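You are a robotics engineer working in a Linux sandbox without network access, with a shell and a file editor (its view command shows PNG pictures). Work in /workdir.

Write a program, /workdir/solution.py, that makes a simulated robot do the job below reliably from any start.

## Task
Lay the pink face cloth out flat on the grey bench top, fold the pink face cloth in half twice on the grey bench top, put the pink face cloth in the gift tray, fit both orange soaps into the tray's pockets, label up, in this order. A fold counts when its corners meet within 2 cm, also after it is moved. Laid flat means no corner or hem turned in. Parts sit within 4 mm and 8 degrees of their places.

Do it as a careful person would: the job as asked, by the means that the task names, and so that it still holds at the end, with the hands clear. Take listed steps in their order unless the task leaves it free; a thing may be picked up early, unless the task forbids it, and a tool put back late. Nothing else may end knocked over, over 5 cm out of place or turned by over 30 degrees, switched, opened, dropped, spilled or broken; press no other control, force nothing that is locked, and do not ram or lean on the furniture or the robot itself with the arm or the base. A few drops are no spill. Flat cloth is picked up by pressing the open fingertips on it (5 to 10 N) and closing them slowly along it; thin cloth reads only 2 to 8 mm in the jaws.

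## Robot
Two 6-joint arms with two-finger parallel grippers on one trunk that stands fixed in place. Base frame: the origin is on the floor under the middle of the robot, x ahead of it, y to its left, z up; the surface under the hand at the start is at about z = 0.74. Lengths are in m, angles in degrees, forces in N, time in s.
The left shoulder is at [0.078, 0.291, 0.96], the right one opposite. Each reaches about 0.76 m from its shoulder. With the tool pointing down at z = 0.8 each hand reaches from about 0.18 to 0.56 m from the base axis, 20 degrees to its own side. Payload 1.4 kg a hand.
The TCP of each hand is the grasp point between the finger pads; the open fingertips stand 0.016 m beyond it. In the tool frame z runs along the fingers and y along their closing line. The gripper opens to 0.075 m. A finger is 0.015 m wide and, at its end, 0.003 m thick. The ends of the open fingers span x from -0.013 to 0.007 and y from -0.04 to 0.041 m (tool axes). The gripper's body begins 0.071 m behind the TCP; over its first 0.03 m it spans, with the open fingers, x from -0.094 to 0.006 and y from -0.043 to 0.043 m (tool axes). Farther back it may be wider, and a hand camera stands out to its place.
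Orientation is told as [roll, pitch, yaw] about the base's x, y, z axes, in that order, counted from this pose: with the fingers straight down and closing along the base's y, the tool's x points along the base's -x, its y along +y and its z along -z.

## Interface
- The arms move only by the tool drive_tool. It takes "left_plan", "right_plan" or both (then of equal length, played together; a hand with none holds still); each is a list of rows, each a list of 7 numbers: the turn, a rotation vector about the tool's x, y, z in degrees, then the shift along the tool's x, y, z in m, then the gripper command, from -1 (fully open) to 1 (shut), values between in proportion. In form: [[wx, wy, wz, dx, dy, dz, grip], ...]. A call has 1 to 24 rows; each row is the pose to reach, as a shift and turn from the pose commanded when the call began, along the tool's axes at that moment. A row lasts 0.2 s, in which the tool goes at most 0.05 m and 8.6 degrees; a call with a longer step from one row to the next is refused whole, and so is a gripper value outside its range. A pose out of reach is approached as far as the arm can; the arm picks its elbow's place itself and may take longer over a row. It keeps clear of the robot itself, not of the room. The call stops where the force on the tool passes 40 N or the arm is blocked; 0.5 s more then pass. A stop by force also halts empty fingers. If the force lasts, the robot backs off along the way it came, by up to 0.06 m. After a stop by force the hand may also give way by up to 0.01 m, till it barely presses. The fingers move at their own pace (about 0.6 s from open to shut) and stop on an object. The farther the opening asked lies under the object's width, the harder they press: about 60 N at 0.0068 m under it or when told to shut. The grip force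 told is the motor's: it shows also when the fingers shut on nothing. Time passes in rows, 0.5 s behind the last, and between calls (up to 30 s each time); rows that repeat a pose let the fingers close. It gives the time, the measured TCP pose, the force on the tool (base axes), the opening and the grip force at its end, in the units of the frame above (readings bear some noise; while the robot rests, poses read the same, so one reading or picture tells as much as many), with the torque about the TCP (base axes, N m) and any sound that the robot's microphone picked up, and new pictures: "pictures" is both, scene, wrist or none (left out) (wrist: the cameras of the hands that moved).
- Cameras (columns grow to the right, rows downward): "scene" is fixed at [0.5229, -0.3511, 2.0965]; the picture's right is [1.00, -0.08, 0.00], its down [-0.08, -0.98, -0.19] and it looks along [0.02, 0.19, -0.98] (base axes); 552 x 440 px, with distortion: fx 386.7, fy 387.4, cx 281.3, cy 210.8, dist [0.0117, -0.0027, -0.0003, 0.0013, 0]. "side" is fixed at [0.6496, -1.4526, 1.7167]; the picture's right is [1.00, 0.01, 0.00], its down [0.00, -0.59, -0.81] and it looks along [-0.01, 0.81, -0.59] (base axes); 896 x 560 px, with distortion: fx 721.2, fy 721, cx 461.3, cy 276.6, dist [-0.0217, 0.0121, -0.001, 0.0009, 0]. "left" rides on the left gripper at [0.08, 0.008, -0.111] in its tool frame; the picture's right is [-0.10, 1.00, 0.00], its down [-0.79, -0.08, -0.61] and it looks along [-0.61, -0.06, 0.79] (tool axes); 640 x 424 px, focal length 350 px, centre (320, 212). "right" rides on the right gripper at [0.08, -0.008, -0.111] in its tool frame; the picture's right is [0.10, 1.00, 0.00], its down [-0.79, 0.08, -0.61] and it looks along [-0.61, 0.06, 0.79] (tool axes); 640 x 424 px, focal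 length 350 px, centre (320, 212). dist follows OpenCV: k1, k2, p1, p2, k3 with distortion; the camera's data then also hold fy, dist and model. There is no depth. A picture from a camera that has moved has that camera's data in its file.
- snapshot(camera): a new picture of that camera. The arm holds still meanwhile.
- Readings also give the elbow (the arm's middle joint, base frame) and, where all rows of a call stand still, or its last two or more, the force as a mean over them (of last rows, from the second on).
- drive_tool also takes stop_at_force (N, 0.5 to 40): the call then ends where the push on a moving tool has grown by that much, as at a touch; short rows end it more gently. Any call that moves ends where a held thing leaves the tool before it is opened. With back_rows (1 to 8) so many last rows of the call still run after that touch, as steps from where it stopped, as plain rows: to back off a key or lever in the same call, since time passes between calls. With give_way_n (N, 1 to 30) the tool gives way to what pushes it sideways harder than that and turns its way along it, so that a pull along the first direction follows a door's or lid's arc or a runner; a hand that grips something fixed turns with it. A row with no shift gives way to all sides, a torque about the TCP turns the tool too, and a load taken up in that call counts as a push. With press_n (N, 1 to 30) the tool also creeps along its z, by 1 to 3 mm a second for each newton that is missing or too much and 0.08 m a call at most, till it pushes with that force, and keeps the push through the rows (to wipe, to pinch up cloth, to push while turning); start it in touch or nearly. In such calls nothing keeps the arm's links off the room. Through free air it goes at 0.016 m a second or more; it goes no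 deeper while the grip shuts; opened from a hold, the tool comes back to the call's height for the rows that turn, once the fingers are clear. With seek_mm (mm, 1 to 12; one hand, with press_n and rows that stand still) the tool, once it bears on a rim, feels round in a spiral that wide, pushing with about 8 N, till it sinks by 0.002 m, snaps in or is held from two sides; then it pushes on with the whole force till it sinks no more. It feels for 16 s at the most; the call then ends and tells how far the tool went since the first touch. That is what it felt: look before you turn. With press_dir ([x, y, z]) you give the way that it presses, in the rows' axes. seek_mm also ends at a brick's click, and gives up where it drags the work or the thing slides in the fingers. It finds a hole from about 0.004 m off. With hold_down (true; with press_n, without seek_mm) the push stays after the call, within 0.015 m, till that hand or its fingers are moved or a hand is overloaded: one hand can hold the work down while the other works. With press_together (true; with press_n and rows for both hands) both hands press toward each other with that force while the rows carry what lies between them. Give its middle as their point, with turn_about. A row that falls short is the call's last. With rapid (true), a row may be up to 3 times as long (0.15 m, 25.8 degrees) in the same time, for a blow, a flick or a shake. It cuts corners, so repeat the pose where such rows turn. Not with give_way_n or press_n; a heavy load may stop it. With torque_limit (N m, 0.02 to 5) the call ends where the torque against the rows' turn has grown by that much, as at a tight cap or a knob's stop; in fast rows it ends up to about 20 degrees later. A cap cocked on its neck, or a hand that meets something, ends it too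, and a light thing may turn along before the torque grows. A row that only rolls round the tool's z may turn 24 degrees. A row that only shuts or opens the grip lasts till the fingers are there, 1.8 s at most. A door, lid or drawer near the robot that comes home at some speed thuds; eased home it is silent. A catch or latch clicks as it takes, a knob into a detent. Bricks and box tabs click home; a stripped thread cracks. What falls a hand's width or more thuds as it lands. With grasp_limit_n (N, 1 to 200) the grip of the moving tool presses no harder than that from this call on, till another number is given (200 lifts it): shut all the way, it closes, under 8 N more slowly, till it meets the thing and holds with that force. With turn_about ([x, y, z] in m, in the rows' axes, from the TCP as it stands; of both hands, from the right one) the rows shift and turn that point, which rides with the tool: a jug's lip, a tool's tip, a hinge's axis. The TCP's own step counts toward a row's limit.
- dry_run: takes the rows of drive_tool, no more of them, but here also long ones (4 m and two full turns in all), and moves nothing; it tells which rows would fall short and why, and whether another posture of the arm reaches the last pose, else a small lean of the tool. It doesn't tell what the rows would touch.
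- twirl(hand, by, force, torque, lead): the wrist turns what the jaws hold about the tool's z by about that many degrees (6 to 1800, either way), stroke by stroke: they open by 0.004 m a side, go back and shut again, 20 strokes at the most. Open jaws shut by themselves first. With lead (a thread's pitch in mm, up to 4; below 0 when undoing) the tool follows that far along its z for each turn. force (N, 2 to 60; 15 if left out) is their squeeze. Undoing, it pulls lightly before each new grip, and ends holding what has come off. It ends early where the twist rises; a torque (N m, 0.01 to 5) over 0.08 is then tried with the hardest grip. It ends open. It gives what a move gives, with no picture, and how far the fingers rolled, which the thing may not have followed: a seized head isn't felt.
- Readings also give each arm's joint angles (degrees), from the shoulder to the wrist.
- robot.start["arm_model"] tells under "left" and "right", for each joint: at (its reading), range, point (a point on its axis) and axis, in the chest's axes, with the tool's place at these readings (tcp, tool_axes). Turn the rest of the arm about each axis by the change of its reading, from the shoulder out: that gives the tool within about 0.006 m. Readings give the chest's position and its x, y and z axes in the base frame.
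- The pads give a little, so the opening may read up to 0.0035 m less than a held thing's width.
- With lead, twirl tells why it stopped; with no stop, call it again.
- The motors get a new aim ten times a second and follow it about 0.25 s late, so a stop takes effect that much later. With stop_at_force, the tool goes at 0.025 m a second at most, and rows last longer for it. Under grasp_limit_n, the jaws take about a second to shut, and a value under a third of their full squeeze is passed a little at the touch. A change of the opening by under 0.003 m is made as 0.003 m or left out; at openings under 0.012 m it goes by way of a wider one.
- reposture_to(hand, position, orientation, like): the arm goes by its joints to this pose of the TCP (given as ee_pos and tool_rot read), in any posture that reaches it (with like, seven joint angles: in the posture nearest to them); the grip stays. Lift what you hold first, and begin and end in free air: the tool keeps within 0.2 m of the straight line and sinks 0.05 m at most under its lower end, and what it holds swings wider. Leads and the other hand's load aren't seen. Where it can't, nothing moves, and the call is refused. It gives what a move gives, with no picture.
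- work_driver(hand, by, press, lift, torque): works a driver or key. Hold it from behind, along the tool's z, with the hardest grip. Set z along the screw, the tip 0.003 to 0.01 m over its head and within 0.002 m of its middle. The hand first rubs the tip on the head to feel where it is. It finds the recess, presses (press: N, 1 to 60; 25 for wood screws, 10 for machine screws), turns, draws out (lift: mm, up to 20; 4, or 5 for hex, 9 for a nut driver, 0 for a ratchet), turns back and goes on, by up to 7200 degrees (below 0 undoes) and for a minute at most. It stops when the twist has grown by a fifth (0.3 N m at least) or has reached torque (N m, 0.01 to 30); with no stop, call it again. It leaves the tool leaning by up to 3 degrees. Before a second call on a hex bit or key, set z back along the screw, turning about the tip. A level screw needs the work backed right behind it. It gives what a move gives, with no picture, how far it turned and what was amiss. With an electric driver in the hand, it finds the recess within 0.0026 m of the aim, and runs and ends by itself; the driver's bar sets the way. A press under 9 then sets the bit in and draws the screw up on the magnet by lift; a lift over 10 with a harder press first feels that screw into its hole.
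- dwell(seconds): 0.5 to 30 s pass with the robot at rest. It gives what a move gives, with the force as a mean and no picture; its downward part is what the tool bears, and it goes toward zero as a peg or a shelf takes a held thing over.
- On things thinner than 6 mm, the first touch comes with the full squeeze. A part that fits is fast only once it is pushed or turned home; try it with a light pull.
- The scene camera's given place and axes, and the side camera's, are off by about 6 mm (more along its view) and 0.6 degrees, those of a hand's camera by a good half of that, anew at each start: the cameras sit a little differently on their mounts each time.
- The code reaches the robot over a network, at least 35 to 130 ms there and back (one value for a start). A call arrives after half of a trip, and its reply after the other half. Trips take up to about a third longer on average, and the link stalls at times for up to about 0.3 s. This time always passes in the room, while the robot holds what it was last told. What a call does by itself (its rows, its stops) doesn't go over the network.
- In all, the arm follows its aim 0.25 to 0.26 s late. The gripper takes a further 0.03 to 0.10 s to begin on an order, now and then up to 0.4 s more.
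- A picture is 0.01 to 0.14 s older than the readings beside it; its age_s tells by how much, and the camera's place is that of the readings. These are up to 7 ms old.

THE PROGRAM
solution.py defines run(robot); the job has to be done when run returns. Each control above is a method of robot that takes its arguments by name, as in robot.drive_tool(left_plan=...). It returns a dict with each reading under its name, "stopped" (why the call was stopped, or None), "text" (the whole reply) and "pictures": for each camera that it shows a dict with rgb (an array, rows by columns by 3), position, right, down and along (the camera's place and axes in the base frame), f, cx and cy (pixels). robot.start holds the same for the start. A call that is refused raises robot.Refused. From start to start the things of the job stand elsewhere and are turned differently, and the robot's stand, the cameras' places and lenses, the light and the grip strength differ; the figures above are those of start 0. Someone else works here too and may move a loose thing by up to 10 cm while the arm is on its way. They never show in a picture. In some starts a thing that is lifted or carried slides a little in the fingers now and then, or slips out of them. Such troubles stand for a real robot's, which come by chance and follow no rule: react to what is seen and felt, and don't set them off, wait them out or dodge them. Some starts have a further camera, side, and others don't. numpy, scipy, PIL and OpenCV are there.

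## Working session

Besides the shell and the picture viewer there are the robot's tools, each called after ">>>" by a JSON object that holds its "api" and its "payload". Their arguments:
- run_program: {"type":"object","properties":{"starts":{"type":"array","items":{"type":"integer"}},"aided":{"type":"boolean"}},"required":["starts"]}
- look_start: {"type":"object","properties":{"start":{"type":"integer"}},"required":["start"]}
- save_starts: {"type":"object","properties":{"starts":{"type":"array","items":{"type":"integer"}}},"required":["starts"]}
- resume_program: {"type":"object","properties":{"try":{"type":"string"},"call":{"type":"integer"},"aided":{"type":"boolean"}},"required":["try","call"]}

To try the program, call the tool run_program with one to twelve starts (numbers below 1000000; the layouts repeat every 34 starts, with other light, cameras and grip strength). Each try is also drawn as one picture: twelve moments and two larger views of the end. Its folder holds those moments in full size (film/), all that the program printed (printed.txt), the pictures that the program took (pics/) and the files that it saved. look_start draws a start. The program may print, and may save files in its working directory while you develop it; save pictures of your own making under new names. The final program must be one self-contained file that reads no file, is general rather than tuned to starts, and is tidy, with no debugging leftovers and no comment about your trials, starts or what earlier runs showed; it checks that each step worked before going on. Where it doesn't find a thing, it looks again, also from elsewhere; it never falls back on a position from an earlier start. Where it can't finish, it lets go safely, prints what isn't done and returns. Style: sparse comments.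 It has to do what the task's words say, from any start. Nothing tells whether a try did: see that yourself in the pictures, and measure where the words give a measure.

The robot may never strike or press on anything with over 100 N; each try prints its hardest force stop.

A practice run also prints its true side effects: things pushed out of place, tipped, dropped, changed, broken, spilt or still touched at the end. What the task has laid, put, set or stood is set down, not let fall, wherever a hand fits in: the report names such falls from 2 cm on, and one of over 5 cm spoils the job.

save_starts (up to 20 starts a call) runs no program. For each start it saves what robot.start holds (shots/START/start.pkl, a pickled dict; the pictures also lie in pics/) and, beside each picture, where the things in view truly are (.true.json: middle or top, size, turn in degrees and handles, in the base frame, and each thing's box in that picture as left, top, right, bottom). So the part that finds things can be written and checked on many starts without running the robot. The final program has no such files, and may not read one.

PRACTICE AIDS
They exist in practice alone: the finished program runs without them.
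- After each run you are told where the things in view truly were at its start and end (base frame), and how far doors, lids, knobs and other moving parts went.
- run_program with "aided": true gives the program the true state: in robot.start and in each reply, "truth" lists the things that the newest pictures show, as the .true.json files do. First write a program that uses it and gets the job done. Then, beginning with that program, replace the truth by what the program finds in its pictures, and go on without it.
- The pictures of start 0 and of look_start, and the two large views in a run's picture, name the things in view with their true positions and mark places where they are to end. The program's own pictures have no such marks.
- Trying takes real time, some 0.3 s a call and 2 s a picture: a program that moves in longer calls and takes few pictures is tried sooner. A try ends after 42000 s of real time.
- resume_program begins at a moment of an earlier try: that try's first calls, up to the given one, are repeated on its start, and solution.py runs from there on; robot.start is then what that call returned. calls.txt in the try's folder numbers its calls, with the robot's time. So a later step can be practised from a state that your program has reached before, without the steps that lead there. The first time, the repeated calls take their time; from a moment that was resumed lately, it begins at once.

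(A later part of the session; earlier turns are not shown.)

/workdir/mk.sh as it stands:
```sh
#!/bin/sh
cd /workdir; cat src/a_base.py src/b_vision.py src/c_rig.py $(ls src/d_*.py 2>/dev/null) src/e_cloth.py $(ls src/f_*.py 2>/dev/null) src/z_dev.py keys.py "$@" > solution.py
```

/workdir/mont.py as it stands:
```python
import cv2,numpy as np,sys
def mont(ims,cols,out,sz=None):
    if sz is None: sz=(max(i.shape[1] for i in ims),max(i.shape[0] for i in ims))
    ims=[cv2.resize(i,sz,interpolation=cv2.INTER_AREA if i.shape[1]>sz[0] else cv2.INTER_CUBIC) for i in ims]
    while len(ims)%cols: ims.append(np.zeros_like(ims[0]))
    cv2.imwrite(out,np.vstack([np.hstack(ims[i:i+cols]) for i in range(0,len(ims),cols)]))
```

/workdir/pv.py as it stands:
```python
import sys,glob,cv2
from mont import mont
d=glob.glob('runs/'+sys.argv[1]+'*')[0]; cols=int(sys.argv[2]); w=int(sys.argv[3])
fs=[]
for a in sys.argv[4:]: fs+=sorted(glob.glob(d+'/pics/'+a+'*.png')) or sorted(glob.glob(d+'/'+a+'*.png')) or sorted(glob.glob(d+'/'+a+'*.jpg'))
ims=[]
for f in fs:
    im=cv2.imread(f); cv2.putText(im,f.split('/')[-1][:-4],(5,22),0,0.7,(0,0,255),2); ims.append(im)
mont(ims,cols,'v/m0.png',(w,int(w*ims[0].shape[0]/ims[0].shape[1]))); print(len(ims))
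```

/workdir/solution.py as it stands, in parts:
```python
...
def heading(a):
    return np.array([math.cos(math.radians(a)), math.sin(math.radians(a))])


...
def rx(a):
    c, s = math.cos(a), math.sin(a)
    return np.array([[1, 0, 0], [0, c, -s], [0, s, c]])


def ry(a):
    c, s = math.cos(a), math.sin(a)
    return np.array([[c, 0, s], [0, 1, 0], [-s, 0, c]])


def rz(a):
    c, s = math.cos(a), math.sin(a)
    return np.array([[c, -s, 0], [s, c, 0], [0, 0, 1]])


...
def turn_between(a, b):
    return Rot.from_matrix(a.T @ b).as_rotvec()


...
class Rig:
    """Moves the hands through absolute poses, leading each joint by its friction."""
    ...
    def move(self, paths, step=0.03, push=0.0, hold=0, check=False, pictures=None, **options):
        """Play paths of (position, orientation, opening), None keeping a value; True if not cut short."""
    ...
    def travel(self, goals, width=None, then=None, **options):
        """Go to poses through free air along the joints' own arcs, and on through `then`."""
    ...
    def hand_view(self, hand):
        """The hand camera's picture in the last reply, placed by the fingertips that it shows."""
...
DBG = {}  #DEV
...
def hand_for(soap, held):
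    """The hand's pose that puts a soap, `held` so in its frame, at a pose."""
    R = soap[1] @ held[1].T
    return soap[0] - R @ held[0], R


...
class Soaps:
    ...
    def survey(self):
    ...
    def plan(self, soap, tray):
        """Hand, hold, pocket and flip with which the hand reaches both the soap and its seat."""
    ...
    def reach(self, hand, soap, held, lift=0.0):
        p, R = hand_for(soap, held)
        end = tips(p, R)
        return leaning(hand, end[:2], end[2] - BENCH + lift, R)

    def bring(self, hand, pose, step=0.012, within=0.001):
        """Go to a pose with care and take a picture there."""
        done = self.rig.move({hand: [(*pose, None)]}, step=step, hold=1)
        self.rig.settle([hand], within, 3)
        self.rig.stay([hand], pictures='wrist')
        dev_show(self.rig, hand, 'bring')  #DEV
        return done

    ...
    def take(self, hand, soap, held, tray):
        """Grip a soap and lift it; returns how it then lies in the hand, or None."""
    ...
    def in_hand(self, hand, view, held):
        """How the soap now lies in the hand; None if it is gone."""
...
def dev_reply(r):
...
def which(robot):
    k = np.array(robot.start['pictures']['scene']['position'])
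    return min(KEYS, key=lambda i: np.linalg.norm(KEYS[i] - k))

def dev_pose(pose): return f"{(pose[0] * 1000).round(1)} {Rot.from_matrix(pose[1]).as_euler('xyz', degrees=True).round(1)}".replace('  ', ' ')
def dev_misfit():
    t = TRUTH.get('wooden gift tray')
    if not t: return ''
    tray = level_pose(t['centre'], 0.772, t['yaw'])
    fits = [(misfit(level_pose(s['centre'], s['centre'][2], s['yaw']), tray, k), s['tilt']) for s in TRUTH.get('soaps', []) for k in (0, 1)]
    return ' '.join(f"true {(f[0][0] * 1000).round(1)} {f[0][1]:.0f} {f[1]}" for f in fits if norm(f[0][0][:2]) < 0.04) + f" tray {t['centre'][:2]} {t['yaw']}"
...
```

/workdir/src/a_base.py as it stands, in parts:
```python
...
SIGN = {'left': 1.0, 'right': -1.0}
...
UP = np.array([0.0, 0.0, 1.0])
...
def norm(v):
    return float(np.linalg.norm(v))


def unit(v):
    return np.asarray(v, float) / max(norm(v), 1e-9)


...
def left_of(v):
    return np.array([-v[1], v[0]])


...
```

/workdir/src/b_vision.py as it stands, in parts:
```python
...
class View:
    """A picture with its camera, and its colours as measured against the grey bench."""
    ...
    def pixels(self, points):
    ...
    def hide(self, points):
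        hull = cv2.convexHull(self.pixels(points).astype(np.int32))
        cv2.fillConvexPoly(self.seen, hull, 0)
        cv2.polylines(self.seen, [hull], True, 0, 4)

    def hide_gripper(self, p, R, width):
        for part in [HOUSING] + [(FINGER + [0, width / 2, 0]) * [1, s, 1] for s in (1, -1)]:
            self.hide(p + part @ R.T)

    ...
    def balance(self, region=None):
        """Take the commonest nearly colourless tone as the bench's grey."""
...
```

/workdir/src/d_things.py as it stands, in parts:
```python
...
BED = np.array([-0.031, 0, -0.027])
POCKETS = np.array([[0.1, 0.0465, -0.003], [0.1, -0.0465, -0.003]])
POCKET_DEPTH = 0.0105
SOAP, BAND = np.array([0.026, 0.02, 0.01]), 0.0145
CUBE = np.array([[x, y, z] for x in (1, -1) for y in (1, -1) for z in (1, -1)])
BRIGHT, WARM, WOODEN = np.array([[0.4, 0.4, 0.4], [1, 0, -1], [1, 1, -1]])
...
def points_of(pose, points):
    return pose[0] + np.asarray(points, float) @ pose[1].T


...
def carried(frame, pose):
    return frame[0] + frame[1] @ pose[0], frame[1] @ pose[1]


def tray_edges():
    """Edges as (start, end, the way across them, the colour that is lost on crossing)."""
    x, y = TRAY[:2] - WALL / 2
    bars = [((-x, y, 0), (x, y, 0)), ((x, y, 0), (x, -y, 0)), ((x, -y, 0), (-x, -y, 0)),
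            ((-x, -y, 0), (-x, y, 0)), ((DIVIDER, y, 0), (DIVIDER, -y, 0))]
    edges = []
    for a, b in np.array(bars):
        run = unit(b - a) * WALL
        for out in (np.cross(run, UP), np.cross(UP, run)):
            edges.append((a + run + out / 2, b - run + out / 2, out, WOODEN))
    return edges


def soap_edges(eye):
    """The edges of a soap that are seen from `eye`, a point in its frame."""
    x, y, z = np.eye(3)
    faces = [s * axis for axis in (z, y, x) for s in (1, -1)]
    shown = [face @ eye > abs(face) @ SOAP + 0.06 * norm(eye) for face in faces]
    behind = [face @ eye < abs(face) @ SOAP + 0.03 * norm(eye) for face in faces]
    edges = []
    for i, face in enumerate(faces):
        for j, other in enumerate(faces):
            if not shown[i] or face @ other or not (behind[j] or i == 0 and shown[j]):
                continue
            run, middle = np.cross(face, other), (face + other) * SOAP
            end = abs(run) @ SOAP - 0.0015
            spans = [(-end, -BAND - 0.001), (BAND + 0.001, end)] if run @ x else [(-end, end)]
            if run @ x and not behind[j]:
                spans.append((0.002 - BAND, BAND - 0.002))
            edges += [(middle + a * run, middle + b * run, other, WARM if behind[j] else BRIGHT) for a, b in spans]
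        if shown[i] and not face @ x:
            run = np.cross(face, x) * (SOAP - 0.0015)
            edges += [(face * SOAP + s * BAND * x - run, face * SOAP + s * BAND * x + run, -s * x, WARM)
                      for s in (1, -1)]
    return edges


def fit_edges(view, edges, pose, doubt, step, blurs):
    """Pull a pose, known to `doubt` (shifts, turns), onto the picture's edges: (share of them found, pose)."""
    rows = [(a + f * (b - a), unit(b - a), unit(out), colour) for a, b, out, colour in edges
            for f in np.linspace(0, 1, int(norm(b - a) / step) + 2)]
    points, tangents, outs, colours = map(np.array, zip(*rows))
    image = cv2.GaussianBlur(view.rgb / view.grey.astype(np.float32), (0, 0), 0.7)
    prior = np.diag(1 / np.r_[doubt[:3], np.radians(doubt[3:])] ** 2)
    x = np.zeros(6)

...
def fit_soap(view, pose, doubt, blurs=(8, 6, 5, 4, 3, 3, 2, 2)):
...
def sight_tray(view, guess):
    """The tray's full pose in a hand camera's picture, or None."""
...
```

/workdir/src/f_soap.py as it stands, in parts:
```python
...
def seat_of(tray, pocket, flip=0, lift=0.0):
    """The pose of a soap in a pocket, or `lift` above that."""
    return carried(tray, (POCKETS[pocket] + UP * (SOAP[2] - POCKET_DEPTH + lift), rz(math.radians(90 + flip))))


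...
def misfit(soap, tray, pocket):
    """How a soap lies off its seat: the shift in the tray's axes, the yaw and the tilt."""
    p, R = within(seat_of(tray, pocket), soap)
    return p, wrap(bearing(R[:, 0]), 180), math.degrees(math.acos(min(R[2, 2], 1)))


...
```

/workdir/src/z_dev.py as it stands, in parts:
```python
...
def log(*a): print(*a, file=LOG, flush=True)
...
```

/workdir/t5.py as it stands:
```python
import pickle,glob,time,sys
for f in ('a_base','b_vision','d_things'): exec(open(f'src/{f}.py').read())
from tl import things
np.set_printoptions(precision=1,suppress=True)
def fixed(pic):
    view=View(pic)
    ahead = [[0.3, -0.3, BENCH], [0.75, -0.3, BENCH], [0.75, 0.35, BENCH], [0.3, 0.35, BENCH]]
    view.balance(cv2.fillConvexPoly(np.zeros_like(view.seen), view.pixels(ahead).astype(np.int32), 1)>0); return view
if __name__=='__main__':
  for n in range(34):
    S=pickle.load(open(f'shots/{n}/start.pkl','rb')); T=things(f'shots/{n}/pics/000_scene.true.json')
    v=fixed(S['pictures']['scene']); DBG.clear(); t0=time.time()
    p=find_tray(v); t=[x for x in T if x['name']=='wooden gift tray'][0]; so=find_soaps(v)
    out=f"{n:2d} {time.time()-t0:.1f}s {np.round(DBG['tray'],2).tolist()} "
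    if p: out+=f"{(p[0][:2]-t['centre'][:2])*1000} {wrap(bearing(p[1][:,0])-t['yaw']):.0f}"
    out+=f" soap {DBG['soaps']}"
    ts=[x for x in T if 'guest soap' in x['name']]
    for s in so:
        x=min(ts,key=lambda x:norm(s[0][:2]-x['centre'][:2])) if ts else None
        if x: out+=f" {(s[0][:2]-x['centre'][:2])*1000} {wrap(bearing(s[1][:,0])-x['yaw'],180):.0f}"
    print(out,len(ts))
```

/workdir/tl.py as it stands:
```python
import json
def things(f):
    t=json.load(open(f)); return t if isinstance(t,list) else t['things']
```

View /workdir/v/m0.png

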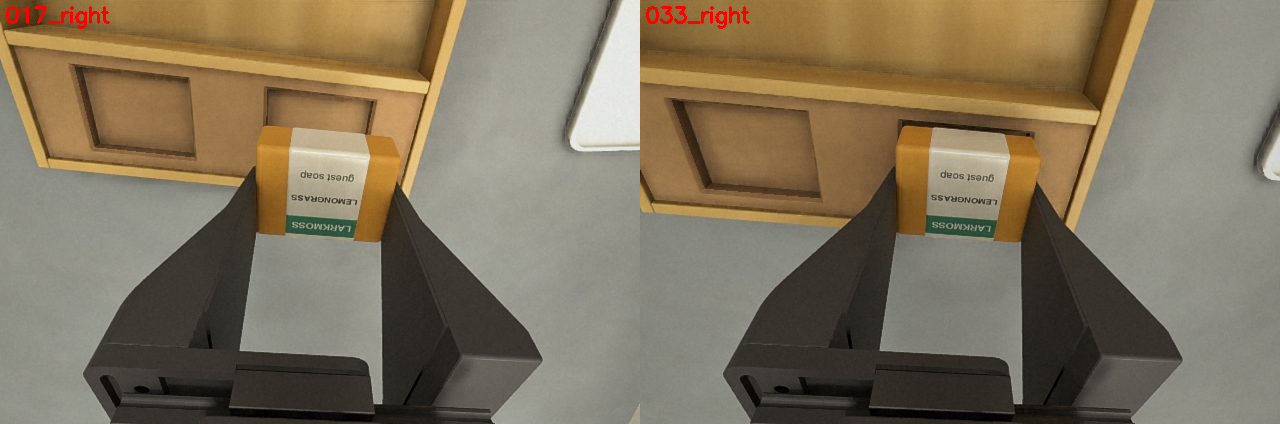

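```bash
cd /workdir; python3 - <<'E'
s=open('src/d_things.py').read()
a=s.index('def soap_edges'); b=s.index('def fit_edges')
s=s[:a]+'''def soap_edges(eye):
    """The edges of a soap that are seen from `eye`, a point in its frame."""
    x, y, z = np.eye(3)
    core, edges = SOAP - ROUND, []
    faces = [s * axis for axis in (z, y, x) for s in (1, -1)]
    shown = [face @ eye > abs(face) @ SOAP + 0.05 * norm(eye) for face in faces]
    for i, face in enumerate(faces):
        for j, other in enumerate(faces):
            if not shown[i] or face @ other or shown[j] and i > 0:
                continue
            run, axis = np.cross(face, other), (face + other) * core
            out = unit(face + other) if shown[j] else unit(np.cross(run, eye - axis))
            middle, end = axis + ROUND * out * np.sign(out @ (face + other)), abs(run) @ core
            spans = [(-end, -BAND - 0.001), (BAND + 0.001, end)] if run @ x else [(-end, end)]
            if shown[j]:
                spans = [(0.002 - BAND, BAND - 0.002)] if run @ x else spans
            edges += [(middle + a * run, middle + b * run, other, BRIGHT if shown[j] else WARM) for a, b in spans]
        if shown[i] and not face @ x:
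            run = np.cross(face, x) * core
            edges += [(face * SOAP + s * BAND * x - run, face * SOAP + s * BAND * x + run, -s * x, WARM)
                      for s in (1, -1)]
    return edges


'''+s[b:]
s=s.replace("SOAP, BAND = np.array([0.026, 0.02, 0.01]), 0.0145","SOAP, ROUND, BAND = np.array([0.026, 0.02, 0.01]), 0.003, 0.0143").replace("POCKET_DEPTH = 0.0105","POCKET_DEPTH = 0.008")
open('src/d_things.py','w').write(s)
E
cat > t8.py <<'E'
import glob,json,re,sys
for f in ('a_base','b_vision','d_things','f_soap'): exec(open(f'src/{f}.py').read())
from mont import mont
np.set_printoptions(precision=1,suppress=True)
def load(f,hand='right',width=0.052):
    pic=json.load(open(f.replace('.png','.json'))); pic['rgb']=cv2.imread(f)[...,::-1]; v=View(pic); g=SIGN[hand]
    A=np.array([[-0.10*g,1,0],[-.79,-.08*g,-.61],[-.61,-.06*g,.79]]); u,_,vt=np.linalg.svd(A); R=v.axes.T@(u@vt); p=v.at-R@[0.08,0.008*g,-0.111]
    v.hide_gripper(p,R,width); v.balance(); return v,(p,R)
def nums(s): return [float(x) for x in re.findall(r'-?\d+\.?\d*',s)]
def pose(n): return np.array(n[:3])/1000,Rot.from_euler('xyz',n[3:6],degrees=True).as_matrix()
def draw(im,v,pose,edges,k=1,col=(255,0,0)):
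    for a,b,_,_ in edges:
        p=v.pixels(points_of(pose,[a,b])); cv2.line(im,*[tuple(int(x) for x in np.round(((q+0.5)*k-0.5)*8)) for q in p],col,1,cv2.LINE_AA,3)
if __name__=='__main__':
  D=[]
  for n in (1,13,19,28,33,0,8,16):
    L=open(f'runs/011_start{n}/log.txt').read().split('\n'); P=sorted(glob.glob(f'runs/011_start{n}/pics/*_right.png'))[1:]; k=0; prev=''; cnt=0
    for l in L:
        if (l.startswith('  soap') and not prev.startswith('  soap')) or l.startswith(('  at soap','  held','  SEATED')): k+=1
        if l.startswith('PLAN'): pk=int(l.split()[-2]); cnt=0
        if l.startswith('  held') and 'None' not in l: h=pose(nums(l))
        if l.startswith('  tray') and 'None' not in l: t=pose(nums(l))
        if l.startswith('  MISFIT') and 'true' in l:
            tr=[nums(x)[:3] for x in l.split('true')[1:]]; m=nums(l)[:3]; tr=min(tr,key=lambda x:norm(np.array(x)-m)); cnt+=1
            if cnt in (2,3,5,7): 
                v,hp=load(P[k-1]); v2=load(P[k-1])[0]; s=carried(hp,h); v2.hide(points_of(s,CUBE*(SOAP+0.003))); tt=sight_tray(v2,t)
                if tt: D.append((n,v,s,tt,pk,np.array(tr)-[0,0,2.5],hp))
        prev=l
  for ROUND,BAND in ((0.002,0.0143),(0.003,0.0143),(0.004,0.0143),(0.003,0.014),(0.003,0.0137),(0.004,0.014)):
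    E=[]; S=[]; ims=[]
    for n,v,s,tt,pk,tr,hp in D:
        sc,q=fit_soap(v,s,(0.01,0.01,0.008,4,4,10)); off=misfit(q,tt,pk)[0]*1000; e=seat_of(tt,pk)[1]@(off-tr); cam=unit((v.at-q[0])[:2])
        E.append([e[:2]@cam,e[:2]@left_of(cam),e[2],(off-tr)[0]*(1-2*pk),(off-tr)[1]]); S.append(sc)
        im=cv2.resize(v.rgb[...,::-1].astype(np.uint8),None,fx=3,fy=3,interpolation=cv2.INTER_CUBIC); draw(im,v,q,soap_edges(q[1].T@(v.at-q[0])),3); ims.append(im[280:800,700:1300])
    print(ROUND,BAND,len(E),np.mean(E,0),np.std(E,0),np.mean(S).round(3))
    if (ROUND,BAND)==(0.003,0.014): mont([ims[0],ims[5]],2,'v/a.png')
E
python3 t8.py
```

```text
0.002 0.0143 41 [ 0.3  0.4  1.8 -0.9 -0. ] [1.3 1.6 5.3 1.  1.6] 0.959
0.003 0.0143 41 [ 0.8  0.4  2.7 -1.1  0.1] [1.3 1.6 5.3 0.9 1.7] 0.961
0.004 0.0143 41 [ 1.8  0.3  3.2 -1.2 -0.2] [1.8 1.7 5.5 0.9 2.6] 0.917
0.003 0.014 41 [ 1.1  0.3  3.6 -1.1  0.1] [1.4 1.6 5.2 0.9 1.9] 0.96
0.003 0.0137 41 [ 1.3  0.3  4.6 -1.1  0.1] [1.5 1.6 5.1 0.9 2.1] 0.955
0.004 0.014 41 [ 2.   0.3  4.5 -1.2 -0.2] [2.  1.7 5.2 0.9 2.9] 0.932
```

```bash
cd /workdir; python3 - <<'E'
s=open('t8.py').read()
s=s.replace("((0.002,0.0143),(0.003,0.0143),(0.004,0.0143),(0.003,0.014),(0.003,0.0137),(0.004,0.014))","((0.002,0.0143),(0.0025,0.0143),(0.003,0.0143),(0.003,0.0146))").replace("np.mean(E,0),np.std(E,0)","np.median(E,0),1.48*np.median(abs(E-np.median(E,0)),0)")
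s=s.replace("if (ROUND,BAND)==(0.003,0.014): mont([ims[0],ims[5]],2,'v/a.png')","""if (ROUND,BAND)==(0.0025,0.0143):
        mont([ims[0],ims[5]],2,'v/a.png')
        for key in sorted({(d[0],d[4]) for d in D}): print('  ',key,np.median([e for e,d in zip(E,D) if (d[0],d[4])==key],0))""")
open('t8.py','w').write(s)
E
python3 t8.py
```

```text
0.002 0.0143 41 [ 0.1  0.7  0.9 -0.9 -0. ] [0.5 1.3 1.1 0.5 0.5] 0.959
0.0025 0.0143 41 [ 0.4  0.6  1.4 -0.9  0.1] [0.5 1.2 1.  0.6 0.7] 0.96
   (0, 0) [ 0.2 -0.7  0.7 -0.7 -0.2]
   (0, 1) [ 0.7  0.5  0.2 -0.6 -0.6]
   (1, 0) [ 0.6  2.9  2.  -2.9  0.2]
   (8, 0) [ 0.  -0.6  0.4 -0.5 -0.1]
   (8, 1) [ 0.6  0.8  0.8 -0.9 -0.2]
   (13, 0) [ 0.1  0.9  5.3 -0.3 -0.8]
   (13, 1) [-0.1 -0.9  1.8 -0.9 -0.1]
   (16, 0) [ 0.3 -0.9  1.4 -0.8 -0.4]
   (19, 0) [ 1.8  1.   2.7 -1.2  1.6]
   (28, 0) [ 0.4  1.1  1.4 -1.2  0.4]
   (33, 0) [ 0.6  0.6  1.5 -0.7  0.5]
   (33, 1) [-0.3 -0.3 -0.2 -0.4 -0.2]
0.003 0.0143 41 [ 0.7  0.5  1.7 -0.9  0.1] [0.5 1.2 1.1 0.6 0.9] 0.961
0.003 0.0146 41 [ 0.4  0.5  0.6 -1.   0.2] [0.7 1.2 1.4 0.5 0.7] 0.927
```

View /workdir/v/a.png

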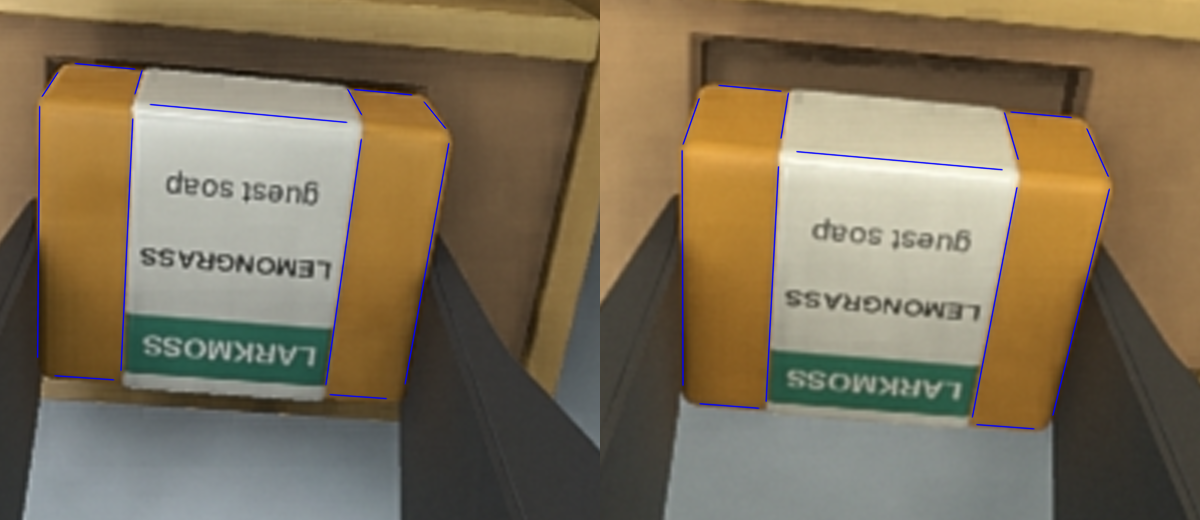

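```bash
cd /workdir; cat > t9.py <<'E'
from t8 import *
ims=[]
for n,f,k in ((1,'033',3),(33,None,0)):
    L=[l for l in open(f'runs/011_start{n}/log.txt') if l.startswith('  tray')]
    P=sorted(glob.glob(f'runs/011_start{n}/pics/*_right.png'))
    f=[p for p in P if f in p][0] if f else P[5]
    v,hp=load(f); t=sight_tray(v,pose(nums(L[k])))
    # rectify on the insert plane in the tray frame
    xs,ys=np.meshgrid(np.arange(0.055,0.145,0.0002),np.arange(-0.115,0.115,0.0002),indexing='ij')
    for z in (-0.003,):
        uv=v.pixels(points_of(t,np.stack([xs,ys,xs*0+z],-1))).astype(np.float32)
        im=cv2.remap(v.rgb,uv,None,cv2.INTER_CUBIC).clip(0,255).astype(np.uint8)[...,::-1].copy()
        P2=lambda x,y:(int(round((y+0.115)/0.0002)),int(round((x-0.055)/0.0002)))
        for s in (1,-1): cv2.rectangle(im,P2(0.08,s*0.0465-0.026),P2(0.12,s*0.0465+0.026),(255,0,0),1)
        for a,b,_,_ in tray_edges():
            q=[]
            for e in (a,b):
                eye=t[1].T@(v.at-t[0]); e=eye+(e-eye)*(z-eye[2])/(e[2]-eye[2]); q.append(P2(*e[:2]))
            cv2.line(im,*q,(0,0,255),1)
        ims.append(im)
cv2.imwrite('v/b.png',np.vstack(ims))
E
python3 t9.py
```

```text
(no output)
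```

View /workdir/v/b.png

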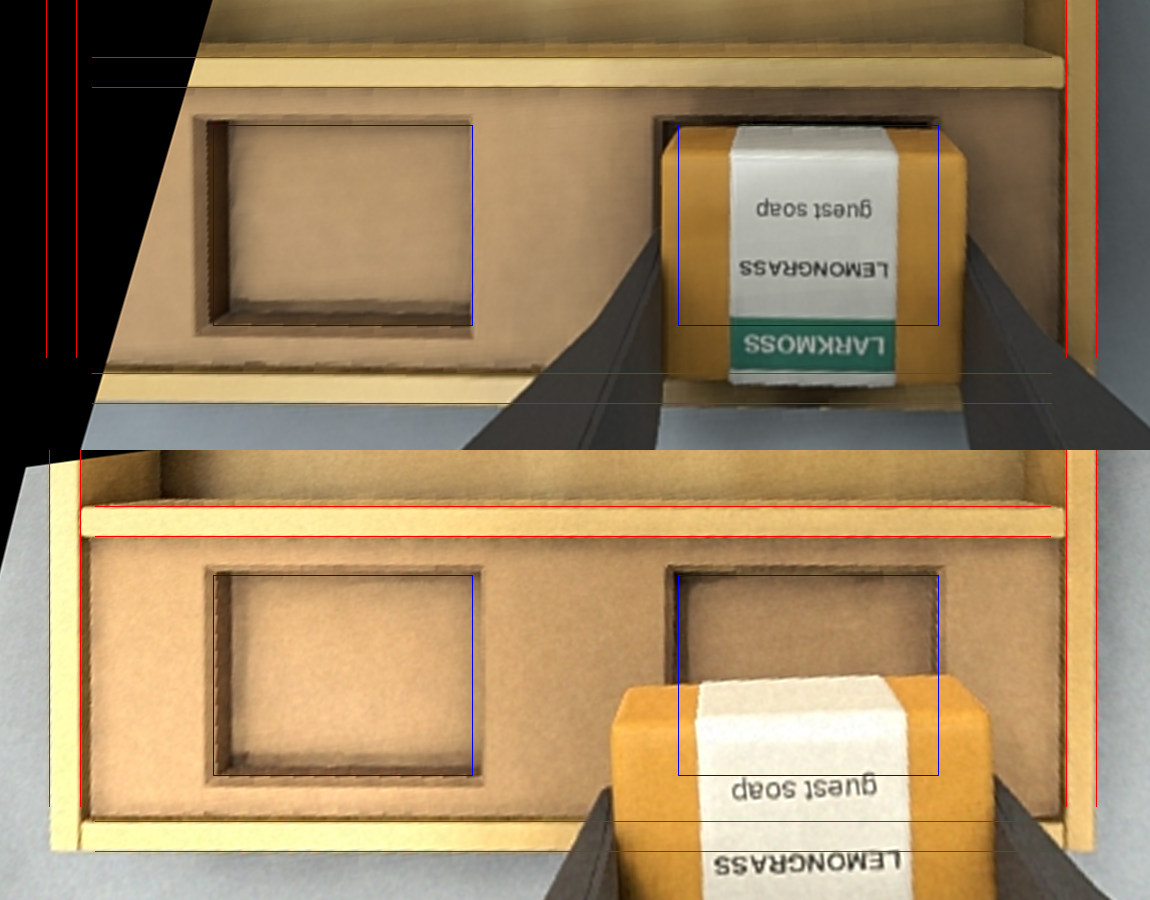

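```bash
cd /workdir; python3 - <<'E'
s=open('src/d_things.py').read()
s=s.replace("POCKETS = np.array([[0.1, 0.0465, -0.003], [0.1, -0.0465, -0.003]])\nPOCKET_DEPTH = 0.008","POCKETS = np.array([[0.1, 0.0462, -0.003], [0.1, -0.0462, -0.003]])\nLIP, POCKET_DEPTH = np.array([0.022, 0.0277, 0]), 0.008")
s=s.replace("ROUND, BAND = np.array([0.026, 0.02, 0.01]), 0.003, 0.0143","ROUND, BAND = np.array([0.026, 0.02, 0.01]), 0.0018, 0.0143")
s=s.replace('''            edges.append((a + run + out / 2, b - run + out / 2, out, WOODEN))
''','''            edges.append((a + run + out / 2, b - run + out / 2, out, WOODEN))
    for pocket, side in itertools.product(POCKETS, ((1, 0, 0), (-1, 0, 0), (0, 1, 0), (0, -1, 0))):
        middle, run = pocket + side * LIP, 0.9 * np.cross(side, UP) * LIP
        edges.append((middle - run, middle + run, -np.array(side), BRIGHT))
''')
open('src/d_things.py','w').write(s)
s=open('t8.py').read()
s=s.replace("((0.002,0.0143),(0.0025,0.0143),(0.003,0.0143),(0.003,0.0146))","((0.0018,0.0143),(0.0012,0.0143))").replace("==(0.0025,0.0143)","==(0.0018,0.0143)").replace("np.array(tr)-[0,0,2.5]","np.array(tr)-[-0.3*(1-2*pk),0,2.5]")
open('t8.py','w').write(s)
E
python3 t8.py; python3 t5.py | awk '{printf "%s ", $4}'; python3 t7.py | awk '{printf "%s ", $4}'
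```

```text
0.0018 0.0143 41 [ 0.   0.   0.1 -0.7 -0. ] [0.6 1.  0.8 0.7 0.5] 0.959
   (0, 0) [-0.1 -0.7  0.3 -0.7  0. ]
   (0, 1) [ 0.3  0.6 -0.  -0.7 -0.2]
   (1, 0) [-0.1  1.8 -0.5 -1.8 -0.3]
   (8, 0) [-0.3 -0.3 -0.6 -0.4  0.2]
   (8, 1) [ 0.5  1.   0.2 -1.1 -0.1]
   (13, 0) [-1.7  1.   4.2  1.4 -0.8]
   (13, 1) [-0.6 -0.7  0.8 -0.7 -0.6]
   (16, 0) [-0.3 -0.2 -0.1 -0.2  0.2]
   (19, 0) [ 0.8 -0.2  0.4  0.2  0.8]
   (28, 0) [-0.   1.1  0.7 -1.2 -0.1]
   (33, 0) [ 0.2  0.1 -0.2 -0.2  0.1]
   (33, 1) [-0.6 -0.6 -0.4 -0.7 -0.4]
0.0012 0.0143 41 [-0.3  0.  -0.5 -0.6 -0.1] [0.4 1.  0.9 0.8 0.7] 0.955
0.76] 0.64] 0.9] 0.72] 0.77] 0.86] 0.69] 0.8] 0.67] 0.71] 0.77] 0.77] 0.78] 0.94] 0.96] 0.65] 0.68] 0.71] 0.71] 0.86] 0.85] 0.69] 0.57] 0.75] 0.88] 0.75] 0.78] 0.67] 0.61] 0.69] 0.64] 0.94] 0.6] 0.79] [0.97] [0.99] [0.96] [1.0] [0.98] [0.96] [1.0] [0.97] [1.0] [0.8, [0.96] [0.98] [0.97] [0.86] [0.88, [0.99] [0.95] [0.99] [0.97] [0.99] [0.97] [1.0] [1.0] [0.89] [0.91] [1.0] [1.0] [0.99] [0.95, [0.97] [0.73, [0.98] [1.0] [0.97] 
```

```bash
cd /workdir; cat > src/x12.py <<'E'
def main(robot):
    dev_reply(robot.start); S=Soaps(Rig(robot)); rig=S.rig; rng=np.random.default_rng(which(robot))
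    tray,soaps=S.survey(); soap=soaps[0]; hand,held,pocket,flip=S.plan(soap,tray)
    log('PLAN',dev_pose(held)); held=S.take(hand,soap,held,tray)
    rig.travel({hand:S.reach(hand,seat_of(tray,pocket,flip,0.045),held)},hold=1,pictures='wrist')
    def look():
        nonlocal held,tray
        view=rig.hand_view(hand); held=S.in_hand(hand,view,held); s=carried(rig.pose(hand),held); view.hide(points_of(s,CUBE*(SOAP+0.001)))
        tray=sight_tray(view,tray) or tray; DBG.clear(); off,yaw,tilt=misfit(s,tray,pocket)
        return off,f"{(off*1000).round(1)} {yaw:.0f} {tilt:.0f} "+dev_misfit().split(' tray')[0]
    def at(x,y,z,tx=0,ty=0):
        seat=seat_of(tray,pocket,0,POCKET_DEPTH)
        pose=carried(seat,(np.array([x,y,z])/1000,ry(math.radians(tx))@rx(-math.radians(ty))@rz(math.radians(flip))))
        return (*S.reach(hand,pose,held),None)
    look(); S.bring(hand,at(0,0,12)[:2]); look()
    for trial in range(9):
        var='BCD'[(trial+which(robot))%3]; dx,dy=2.5*heading(rng.uniform(0,360))
        S.bring(hand,at(dx,dy,6)[:2],within=0.0015); _,a=look()
        if var=='B':
            path=[at(dx,dy,-3)]+[at(*(np.array([dx,dy])+r*heading(51*k)),-3-k*0.55) for k,r in enumerate([2,3,4,4,5,5,6,6,7,7,7,6,5,4,2,0])]
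            rig.move({hand:path},step=0.007,hold=1,pictures='wrist')
        elif var=='C':
            def dev(s):
                w=hand_for(carried(seat_of(tray,pocket,0,POCKET_DEPTH),(np.zeros(3),ry(math.radians(5*s[0]))@rx(-math.radians(6*s[1]))@rz(math.radians(flip)))),held)
                return norm(turn_between(w[1],at(0,0,0,5*s[0],6*s[1])[1]))+0.001*rng.random()
            sx,sy=min(itertools.product((1,-1),(1,-1)),key=dev)
            path=[at(dx-4*sx,dy-4*sy,9,5*sx,6*sy),at(dx-4*sx,dy-4*sy,8,5*sx,6*sy),at(dx-4*sx,dy-4*sy,-4,5*sx,6*sy),at(dx+4*sx,dy+4*sy,-7,5*sx,6*sy),at(dx+3*sx,dy+3*sy,-9),at(dx,dy,-12)]
            rig.move({hand:path},step=0.004,hold=1,pictures='wrist')
        else:
            rig.move({hand:[at(dx,dy,-7)]},step=0.004,hold=1,pictures='wrist'); off,b=look(); a+=' -> '+b
            if off[2]>0.004:
                e=np.array([dx,dy])-off[:2]*1000; o=e-5*unit(off[:2])
                rig.move({hand:[at(*o,-8),at(*o,-10),at(*e,-12)]},step=0.003,hold=1,pictures='wrist')
        off,b=look(); log('TRIAL',var,'OK ' if off[2]<0.004 else 'bad',a,'=>',b, TRUTH['wooden gift tray']['centre'][:2],np.round(rig.reply[hand+'_wrist_force']))
        p,R=rig.arms[hand].goal; rig.move({hand:[(p+0.022*UP,R,None)]},step=0.01)
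def run(robot):
    try: main(robot)
    except Exception: log('  | EXC',traceback.format_exc()[-500:])
E
./mk.sh src/x12.py; python3 -m py_compile solution.py
```

```text
(no output)
```

>>> {"api": "run_program", "payload": {"starts": [1,13,19,16,0,22], "aided": true}}

```text
start 1: the program ran to its end; ended at 116 s after 77 calls; force stops 0; side effects: gs soap1 is still touched; picture: runs/012_start1/film.png
truly, at the start (base frame, m): pink face cloth middle [0.524, 0.221, 0.757], its own corners [[0.512, 0.242, 0.743], [0.402, 0.179, 0.75], [0.48, 0.116, 0.748], [0.617, 0.178, 0.743]], 40% lying open; grey bench top top [0.545, -0.18, 0.74], turned -90.0 degrees; gift tray top [0.403, -0.285, 0.745], turned -84.0 degrees; wooden gift tray middle [0.406, -0.315, 0.756], turned -84.0 degrees; lemongrass guest soap middle [0.24, -0.281, 0.754], turned -90.0 degrees; lemongrass guest soap middle [0.24, -0.359, 0.754], turned -90.0 degrees; white soap tray middle [0.24, -0.32, 0.744], turned -90.0 degrees
truly, at the end (base frame, m): pink face cloth middle [0.524, 0.221, 0.757], its own corners [[0.512, 0.242, 0.743], [0.402, 0.179, 0.75], [0.48, 0.116, 0.748], [0.617, 0.178, 0.743]], 40% lying open; grey bench top top [0.545, -0.18, 0.74], turned -90.0 degrees; gift tray top [0.403, -0.286, 0.745], turned -84.0 degrees; wooden gift tray middle [0.407, -0.316, 0.756], turned -84.0 degrees; lemongrass guest soap middle [0.24, -0.281, 0.754], turned -90.0 degrees; lemongrass guest soap middle [0.465, -0.413, 0.786], turned -173.0 degrees; white soap tray middle [0.24, -0.32, 0.744], turned -90.0 degrees

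start 13: the program ran to its end; ended at 111 s after 76 calls; force stops 0; side effects: gs soap0 is still touched; picture: runs/012_start13/film.png
truly, at the start (base frame, m): pink face cloth middle [0.623, 0.338, 0.757], its own corners [[0.614, 0.366, 0.743], [0.495, 0.32, 0.747], [0.549, 0.249, 0.746], [0.71, 0.28, 0.743]], 41% lying open; grey bench top top [0.645, -0.13, 0.74], turned -90.0 degrees; gift tray top [0.522, -0.146, 0.745], turned -79.0 degrees; wooden gift tray middle [0.527, -0.177, 0.756], turned -79.0 degrees; lemongrass guest soap middle [0.336, -0.182, 0.754], turned -106.0 degrees; lemongrass guest soap middle [0.314, -0.257, 0.754], turned -106.0 degrees; white soap tray middle [0.325, -0.219, 0.744], turned -106.0 degrees
truly, at the end (base frame, m): pink face cloth middle [0.623, 0.338, 0.757], its own corners [[0.614, 0.366, 0.743], [0.495, 0.32, 0.747], [0.549, 0.249, 0.746], [0.71, 0.28, 0.743]], 41% lying open; grey bench top top [0.645, -0.13, 0.74], turned -90.0 degrees; gift tray top [0.522, -0.146, 0.745], turned -79.0 degrees; wooden gift tray middle [0.527, -0.177, 0.756], turned -79.0 degrees; lemongrass guest soap middle [0.506, -0.283, 0.794], turned -169.0 degrees; lemongrass guest soap middle [0.314, -0.257, 0.754], turned -106.0 degrees; white soap tray middle [0.325, -0.219, 0.744], turned -106.0 degrees

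start 19: the program ran to its end; ended at 22 s after 15 calls; force stops 0; side effects: none; picture: runs/012_start19/film.png
truly, at the start (base frame, m): pink face cloth middle [0.591, 0.442, 0.758], its own corners [[0.572, 0.466, 0.743], [0.465, 0.441, 0.745], [0.5, 0.43, 0.762], [0.657, 0.361, 0.743]], 37% lying open; grey bench top top [0.595, -0.03, 0.74], turned -90.0 degrees; gift tray top [0.479, -0.28, 0.745], turned 72.0 degrees; wooden gift tray middle [0.488, -0.251, 0.756], turned 72.0 degrees; lemongrass guest soap middle [0.292, -0.131, 0.754], turned -100.0 degrees; lemongrass guest soap middle [0.278, -0.208, 0.754], turned -100.0 degrees; white soap tray middle [0.285, -0.17, 0.744], turned -100.0 degrees
truly, at the end (base frame, m): pink face cloth middle [0.591, 0.442, 0.758], its own corners [[0.572, 0.466, 0.743], [0.465, 0.441, 0.745], [0.5, 0.43, 0.762], [0.657, 0.361, 0.743]], 37% lying open; grey bench top top [0.595, -0.03, 0.74], turned -90.0 degrees; gift tray top [0.479, -0.28, 0.745], turned 72.0 degrees; wooden gift tray middle [0.488, -0.251, 0.756], turned 72.0 degrees; lemongrass guest soap middle [0.366, -0.121, 0.75], turned -76.0 degrees; lemongrass guest soap middle [0.278, -0.208, 0.754], turned -100.0 degrees; white soap tray middle [0.285, -0.17, 0.744], turned -100.0 degrees

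start 16: the program ran to its end; ended at 114 s after 75 calls; force stops 0; side effects: gs soap1 is still touched; picture: runs/012_start16/film.png
truly, at the start (base frame, m): pink face cloth middle [0.574, 0.228, 0.759], its own corners [[0.565, 0.249, 0.743], [0.452, 0.186, 0.745], [0.502, 0.161, 0.762], [0.665, 0.179, 0.744]], 36% lying open; grey bench top top [0.595, -0.23, 0.74], turned -90.0 degrees; gift tray top [0.531, -0.44, 0.745], turned -158.0 degrees; wooden gift tray middle [0.502, -0.452, 0.756], turned -158.0 degrees; lemongrass guest soap middle [0.29, -0.331, 0.754], turned -90.0 degrees; lemongrass guest soap middle [0.29, -0.409, 0.754], turned -90.0 degrees; white soap tray middle [0.29, -0.37, 0.744], turned -90.0 degrees
truly, at the end (base frame, m): pink face cloth middle [0.574, 0.228, 0.759], its own corners [[0.565, 0.249, 0.743], [0.452, 0.186, 0.745], [0.502, 0.161, 0.762], [0.665, 0.179, 0.744]], 36% lying open; grey bench top top [0.595, -0.23, 0.74], turned -90.0 degrees; gift tray top [0.531, -0.441, 0.745], turned -158.0 degrees; wooden gift tray middle [0.502, -0.453, 0.756], turned -158.0 degrees; lemongrass guest soap middle [0.29, -0.331, 0.754], turned -90.0 degrees; lemongrass guest soap middle [0.43, -0.534, 0.788], turned -68.0 degrees; white soap tray middle [0.29, -0.37, 0.744], turned -90.0 degrees

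start 0: the program ran to its end; ended at 99 s after 68 calls; force stops 0; side effects: gs soap1 is still touched; picture: runs/012_start0/film.png
truly, at the start (base frame, m): pink face cloth middle [0.621, 0.231, 0.757], its own corners [[0.614, 0.257, 0.742], [0.493, 0.218, 0.745], [0.547, 0.137, 0.75], [0.703, 0.164, 0.743]], 41% lying open; grey bench top top [0.595, -0.13, 0.74], turned -90.0 degrees; gift tray top [0.548, -0.199, 0.745], turned 151.0 degrees; wooden gift tray middle [0.521, -0.184, 0.756], turned 151.0 degrees; lemongrass guest soap middle [0.28, -0.236, 0.754], turned -98.0 degrees; lemongrass guest soap middle [0.269, -0.313, 0.754], turned -98.0 degrees; white soap tray middle [0.275, -0.274, 0.744], turned -98.0 degrees
truly, at the end (base frame, m): pink face cloth middle [0.621, 0.231, 0.757], its own corners [[0.614, 0.257, 0.742], [0.493, 0.218, 0.745], [0.547, 0.137, 0.75], [0.703, 0.164, 0.743]], 41% lying open; grey bench top top [0.595, -0.13, 0.74], turned -90.0 degrees; gift tray top [0.548, -0.199, 0.745], turned 151.0 degrees; wooden gift tray middle [0.521, -0.184, 0.756], turned 151.0 degrees; lemongrass guest soap middle [0.28, -0.236, 0.754], turned -98.0 degrees; lemongrass guest soap middle [0.418, -0.176, 0.79], turned -119.0 degrees; white soap tray middle [0.275, -0.274, 0.744], turned -98.0 degrees

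start 22: the program ran to its end; ended at 105 s after 68 calls; force stops 0; side effects: gs soap0 is still touched; picture: runs/012_start22/film.png
truly, at the start (base frame, m): pink face cloth middle [0.577, 0.281, 0.757], its own corners [[0.554, 0.291, 0.743], [0.449, 0.281, 0.745], [0.486, 0.268, 0.76], [0.64, 0.197, 0.743]], 36% lying open; grey bench top top [0.545, -0.13, 0.74], turned -90.0 degrees; gift tray top [0.484, -0.338, 0.745], turned 144.0 degrees; wooden gift tray middle [0.459, -0.32, 0.756], turned 144.0 degrees; lemongrass guest soap middle [0.24, -0.231, 0.754], turned -90.0 degrees; lemongrass guest soap middle [0.24, -0.309, 0.754], turned -90.0 degrees; white soap tray middle [0.24, -0.27, 0.744], turned -90.0 degrees
truly, at the end (base frame, m): pink face cloth middle [0.577, 0.281, 0.757], its own corners [[0.554, 0.291, 0.743], [0.449, 0.281, 0.745], [0.486, 0.268, 0.76], [0.64, 0.197, 0.743]], 36% lying open; grey bench top top [0.545, -0.13, 0.74], turned -90.0 degrees; gift tray top [0.483, -0.338, 0.745], turned 144.0 degrees; wooden gift tray middle [0.458, -0.32, 0.756], turned 144.0 degrees; lemongrass guest soap middle [0.353, -0.3, 0.789], turned -126.0 degrees; lemongrass guest soap middle [0.24, -0.309, 0.754], turned -90.0 degrees; white soap tray middle [0.24, -0.27, 0.744], turned -90.0 degrees
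```

```bash
cd /workdir; for n in 1 13 16 0 22; do echo == $n; grep "TRIAL" runs/012_start$n/log.txt | python3 -c "
import sys,re
for l in sorted(sys.stdin):
    t=re.findall(r'true \[([^\]]*)\] (\S+) (\d+)',l); print(l[6:11],' > '.join(','.join(a.split())+'/'+c for a,b,c in t),l.split()[-1],end=' | ')
print()"; done; tail -12 runs/012_start19/log.txt | cut -c1-200; cat runs/012_start19/calls.txt | tail -4 | cut -c1-300
```

```text
== 1
B OK  1.8,1.4,12./3 > -0.4,-0.3,1./2 -1.] | B OK  4.5,-0.9,15./2 > 0.5,-1.4,1./2 -1.] | B bad 4.5,-0.9,13./2 > 5.4,-2.,8./2 1.] | C bad 0.7,0.6,14./2 > 0.4,7.6,10./4 2.] | C bad -0.2,1.7,13./2 > 0.2,5.6,7./4 1.] | C bad -1.5,-1.2,13./2 > 0.1,4.6,7./5 1.] | D OK  0.8,1.6,12./1 > 1.7,0.5,6./1 > 1.7,0.5,1./2 2.] | D bad -0.3,0.7,14./2 > -2.1,2.9,8./2 > 1.9,2.4,7./3 2.] | D bad -2.2,1.9,13./2 > -2.2,1.9,8./2 > 1.9,2.4,7./3 3.] | 
== 13
B OK  -0.3,2.1,12./2 > 0.5,0.9,1./2 -2.] | B bad -3.7,0.7,11./3 > -3.1,-1.5,9./1 2.] | B bad -4.2,-2.3,11./7 > -2.9,-0.5,8./1 5.] | C bad -1.3,-2.8,13./1 > 10.9,-3.2,8./3 6.] | C bad 1.2,-0.3,12./1 > 8.7,1.3,8./3 6.] | C bad 1.8,-2.4,13./1 > 5.4,-0.,8./3 5.] | D bad 0.8,2.9,12./2 > 2.6,1.5,8./2 > 2.6,1.5,8./4 6.] | D bad 0.3,-0.1,12./2 > 0.3,-0.1,4./2 > -0.7,0.1,2./3 3.] | D bad -3.3,-2.4,14./2 > -3.3,-2.4,9./2 > -3.1,-1.5,8./1 6.] | 
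== 16
B OK  3.4,1.2,14./3 > -0.1,0.5,2./2 1.] | B OK  -1.4,-0.1,12./3 > -1.4,-0.1,1./2 3.] | B bad 4.5,-1.4,15./2 > 1.2,-4.3,7./3 2.] | C OK  -2.2,-1.9,12./3 > -0.1,0.5,2./2 2.] | C bad 1.2,1.,13./3 > 4.1,-2.3,9./4 5.] | C bad 2.8,-2.9,17./3 > 0.8,-5.3,7./4 0.] | D OK  2.5,1.6,15./2 > 1.2,1.,8./3 > 0.4,-0.8,2./2 2.] | D OK  2.5,1.6,13./2 > -0.1,0.5,2./2 > -0.1,0.5,2./2 3.] | D bad 4.3,0.8,15./1 > 6.9,2.,9./2 > 4.3,0.8,8./2 5.] | 
== 0
B OK  0.6,-1.,12./2 > -1.2,0.3,1./2 3.] | B OK  0.2,-2.3,13./3 > -1.2,0.3,1./2 3.] | B bad 1.6,-2.7,11./3 > 0.9,-7.7,7./4 6.] | C OK  0.9,2.6,14./3 > 0.1,-0.1,2./3 0.] | C bad -0.7,-0.6,12./3 > -0.6,-2.8,7./3 3.] | C bad -2.2,2.1,14./3 > -2.7,2.9,9./3 5.] | D OK  1.4,1.8,15./3 > 0.5,1.3,3./2 > 0.5,1.3,3./2 2.] | D OK  1.,0.4,14./3 > 2.9,-0.9,9./3 > 0.5,1.3,2./3 -0.] | D OK  -1.3,2.5,11./3 > -0.7,-0.6,3./3 > -0.7,-0.6,3./3 3.] | 
== 22
B OK  2.9,-1.6,13./3 > -0.5,-0.3,1./2 3.] | B OK  0.5,1.7,14./4 > -0.3,1.1,1./3 4.] | B OK  -1.5,2.7,15./4 > -0.3,1.1,1./3 4.] | C bad 2.3,-0.7,14./4 > 6.7,-0.,8./3 8.] | C bad 0.6,6.7,14./3 > 5.1,-1.2,9./4 4.] | C bad -0.9,1.9,15./2 > -4.,4.5,10./3 8.] | D OK  2.5,0.6,14./3 > 1.7,0.1,3./2 > 1.7,0.1,3./2 3.] | D OK  -1.5,2.7,14./3 > -0.5,-0.3,5./3 > 0.3,0.3,2./4 5.] | D bad 4.3,-1.8,13./3 > 3.1,-0.2,9./3 > 3.1,-0.2,8./3 11.] | 
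  held [-0.5 0.2 16.9] [176.2  0.3 90. ] {'soap': [1.0, 1.0, 1.0, 1.0, 1.0, 1.0, 1.0]}
  | ['stopped in row 8 (right hand): the held thing left the tool; the commanded pose is now the measured one']
  | EXC at(0,0,12)[:2]); look()
    ~~~~^^
  File "solution.py", line 1434, in look
    view=rig.hand_view(hand); held=S.in_hand(hand,view,held); s=carried(rig.pose(hand),held); view.hide(points_of(s,CUBE*(SOAP+0.001)))
                                                                ~~~~~~~^^^^^^^^^^^^^^^^^^^^^
  File "solution.py", line 690, in carried
    return frame[0] + frame[1] @ pose[0], frame[1] @ pose[1]
                                 ~~~~^^^
TypeError: 'NoneType' object is not subscriptable

12 16.8 s drive_tool
13 18.3 s drive_tool
14 18.6 s dry_run
15 21.6 s drive_tool
```

```bash
cd /workdir; ls runs/009_start5/pics | grep png | tail -14 | tr '\n' ' '; tail -22 runs/009_start5/log.txt | cut -c1-230 | sed 's/  */ /g'; python3 pv.py 009_start5 3 500 $(ls runs/009_start5/pics | grep right.png | tail -6 | cut -c1-7)
```

```text
115_right.png 120_scene.png 121_left.png 123_left.png 127_left.png 130_left.png 135_scene.png 137_right.png 141_right.png 145_right.png 146_side.png 148_right.png 151_right.png 154_scene.png LOOK t=235/1531 area=0.52 angles=[102, 96, 89, 96] open=0.52 top=0.763 oc=[[0.539, 0.269, 0.743], [0.527, 0.265, 0.755], [0.498, 0.001, 0.749], [0.512, 0.003, 0.743]]
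GAPS fold1 1-0:[-12, -5] 2-3:[-14, -3] 0-3:[16, 267] 1-2:[18, 265] z [3, 15, 9, 3] max 271
 sight left [ 6. -16.] [-16. 14.]
 sight left [ 2. -4.] [-10. -2.]
 touch t=242 l p=[0.508 0.277 0.762] e=[0.7 2.4 4.8] rot=[-5. -0. -6.] F=[-13. 2. 3.] w=0.05 ff=0.0
 pinch t=249 l p=[0.51 0.271 0.762] e=[ 2. -3.9 5.4] rot=[-6. 0. -6.] F=[-12. 0. 9.] w=0.0042 ff=34.4
 carry t=253 l p=[0.485 0.06 0.81 ] e=[-1.1 -0.7 0.4] rot=[-6. -1. -6.] F=[-13. 7. 1.] w=0.0032 ff=55.9
 sight left [ 2. 18.] [-8. -6.]
 carry t=255 l p=[0.484 0.04 0.78 ] e=[-0.5 2.1 5. ] rot=[-6. -2. -6.] F=[-14. 8. 2.] w=0.0032 ff=56.2
 placed t=257 l p=[0.486 0.037 0.776] e=[ 1.7 -1. 1.6] rot=[-6. -2. -6.] F=[-13. 8. 3.] w=0.0032 ff=56.0
LOOK t=264/1711 area=0.27 angles=[100, 95, 108, 97] open=0.27 top=0.792 oc=[[0.52, 0.041, 0.763], [0.512, 0.025, 0.761], [0.511, 0.021, 0.749], [0.523, 0.023, 0.743]]
GAPS fold2 1-0:[-7, -16] 2-3:[-12, -3] 0-3:[-4, 18] 1-2:[1, 4] z [23, 21, 9, 3] max 22
 sight right [8. 7.] [-10. -4.]
 sight right [1. 1.] [-2. 3.]
 touch t=277 r p=[0.495 0.031 0.766] e=[1.2 1.1 9.9] rot=[ 8. -12. -1.] F=[-0. -1. 6.] w=0.0601 ff=0.1
 pinch t=279 r p=[0.496 0.043 0.764] e=[ 2.4 13.4 7.9] rot=[ 11. -12. -1.] F=[-6. -4. 12.] w=0.0082 ff=40.9
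 carry t=282 r p=[0.495 0.085 0.922] e=[ 2.3 -1.8 -12. ] rot=[ 19. -23. -4.] F=[ 3. 3. -2.] w=0.0078 ff=38.3
 carry t=285 r p=[ 0.613 -0.134 0.929] e=[ 0.8 -4. -5.1] rot=[ 17. -25. -21.] F=[-15. -4. -4.] w=0.0078 ff=38.6
 carry t=289 r p=[ 0.584 -0.214 0.781] e=[2.8 8.1 7.7] rot=[ 10. -12. -19.] F=[12. 3. 3.] w=0.0078 ff=39.1
LOOK t=296/1984 area=0.21 angles=[118, 102, 86, 91] open=0.21 top=0.809 oc=[[0.612, -0.233, 0.778], [0.6, -0.238, 0.786], [0.582, -0.242, 0.775], [0.586, -0.246, 0.757]]
GAPS stow 1-0:[-10, -9] 2-3:[-5, 2] 0-3:[20, 21] 1-2:[16, 10] z [38, 46, 35, 17] max 31
off centre [0.032 0.02 ]
6
```

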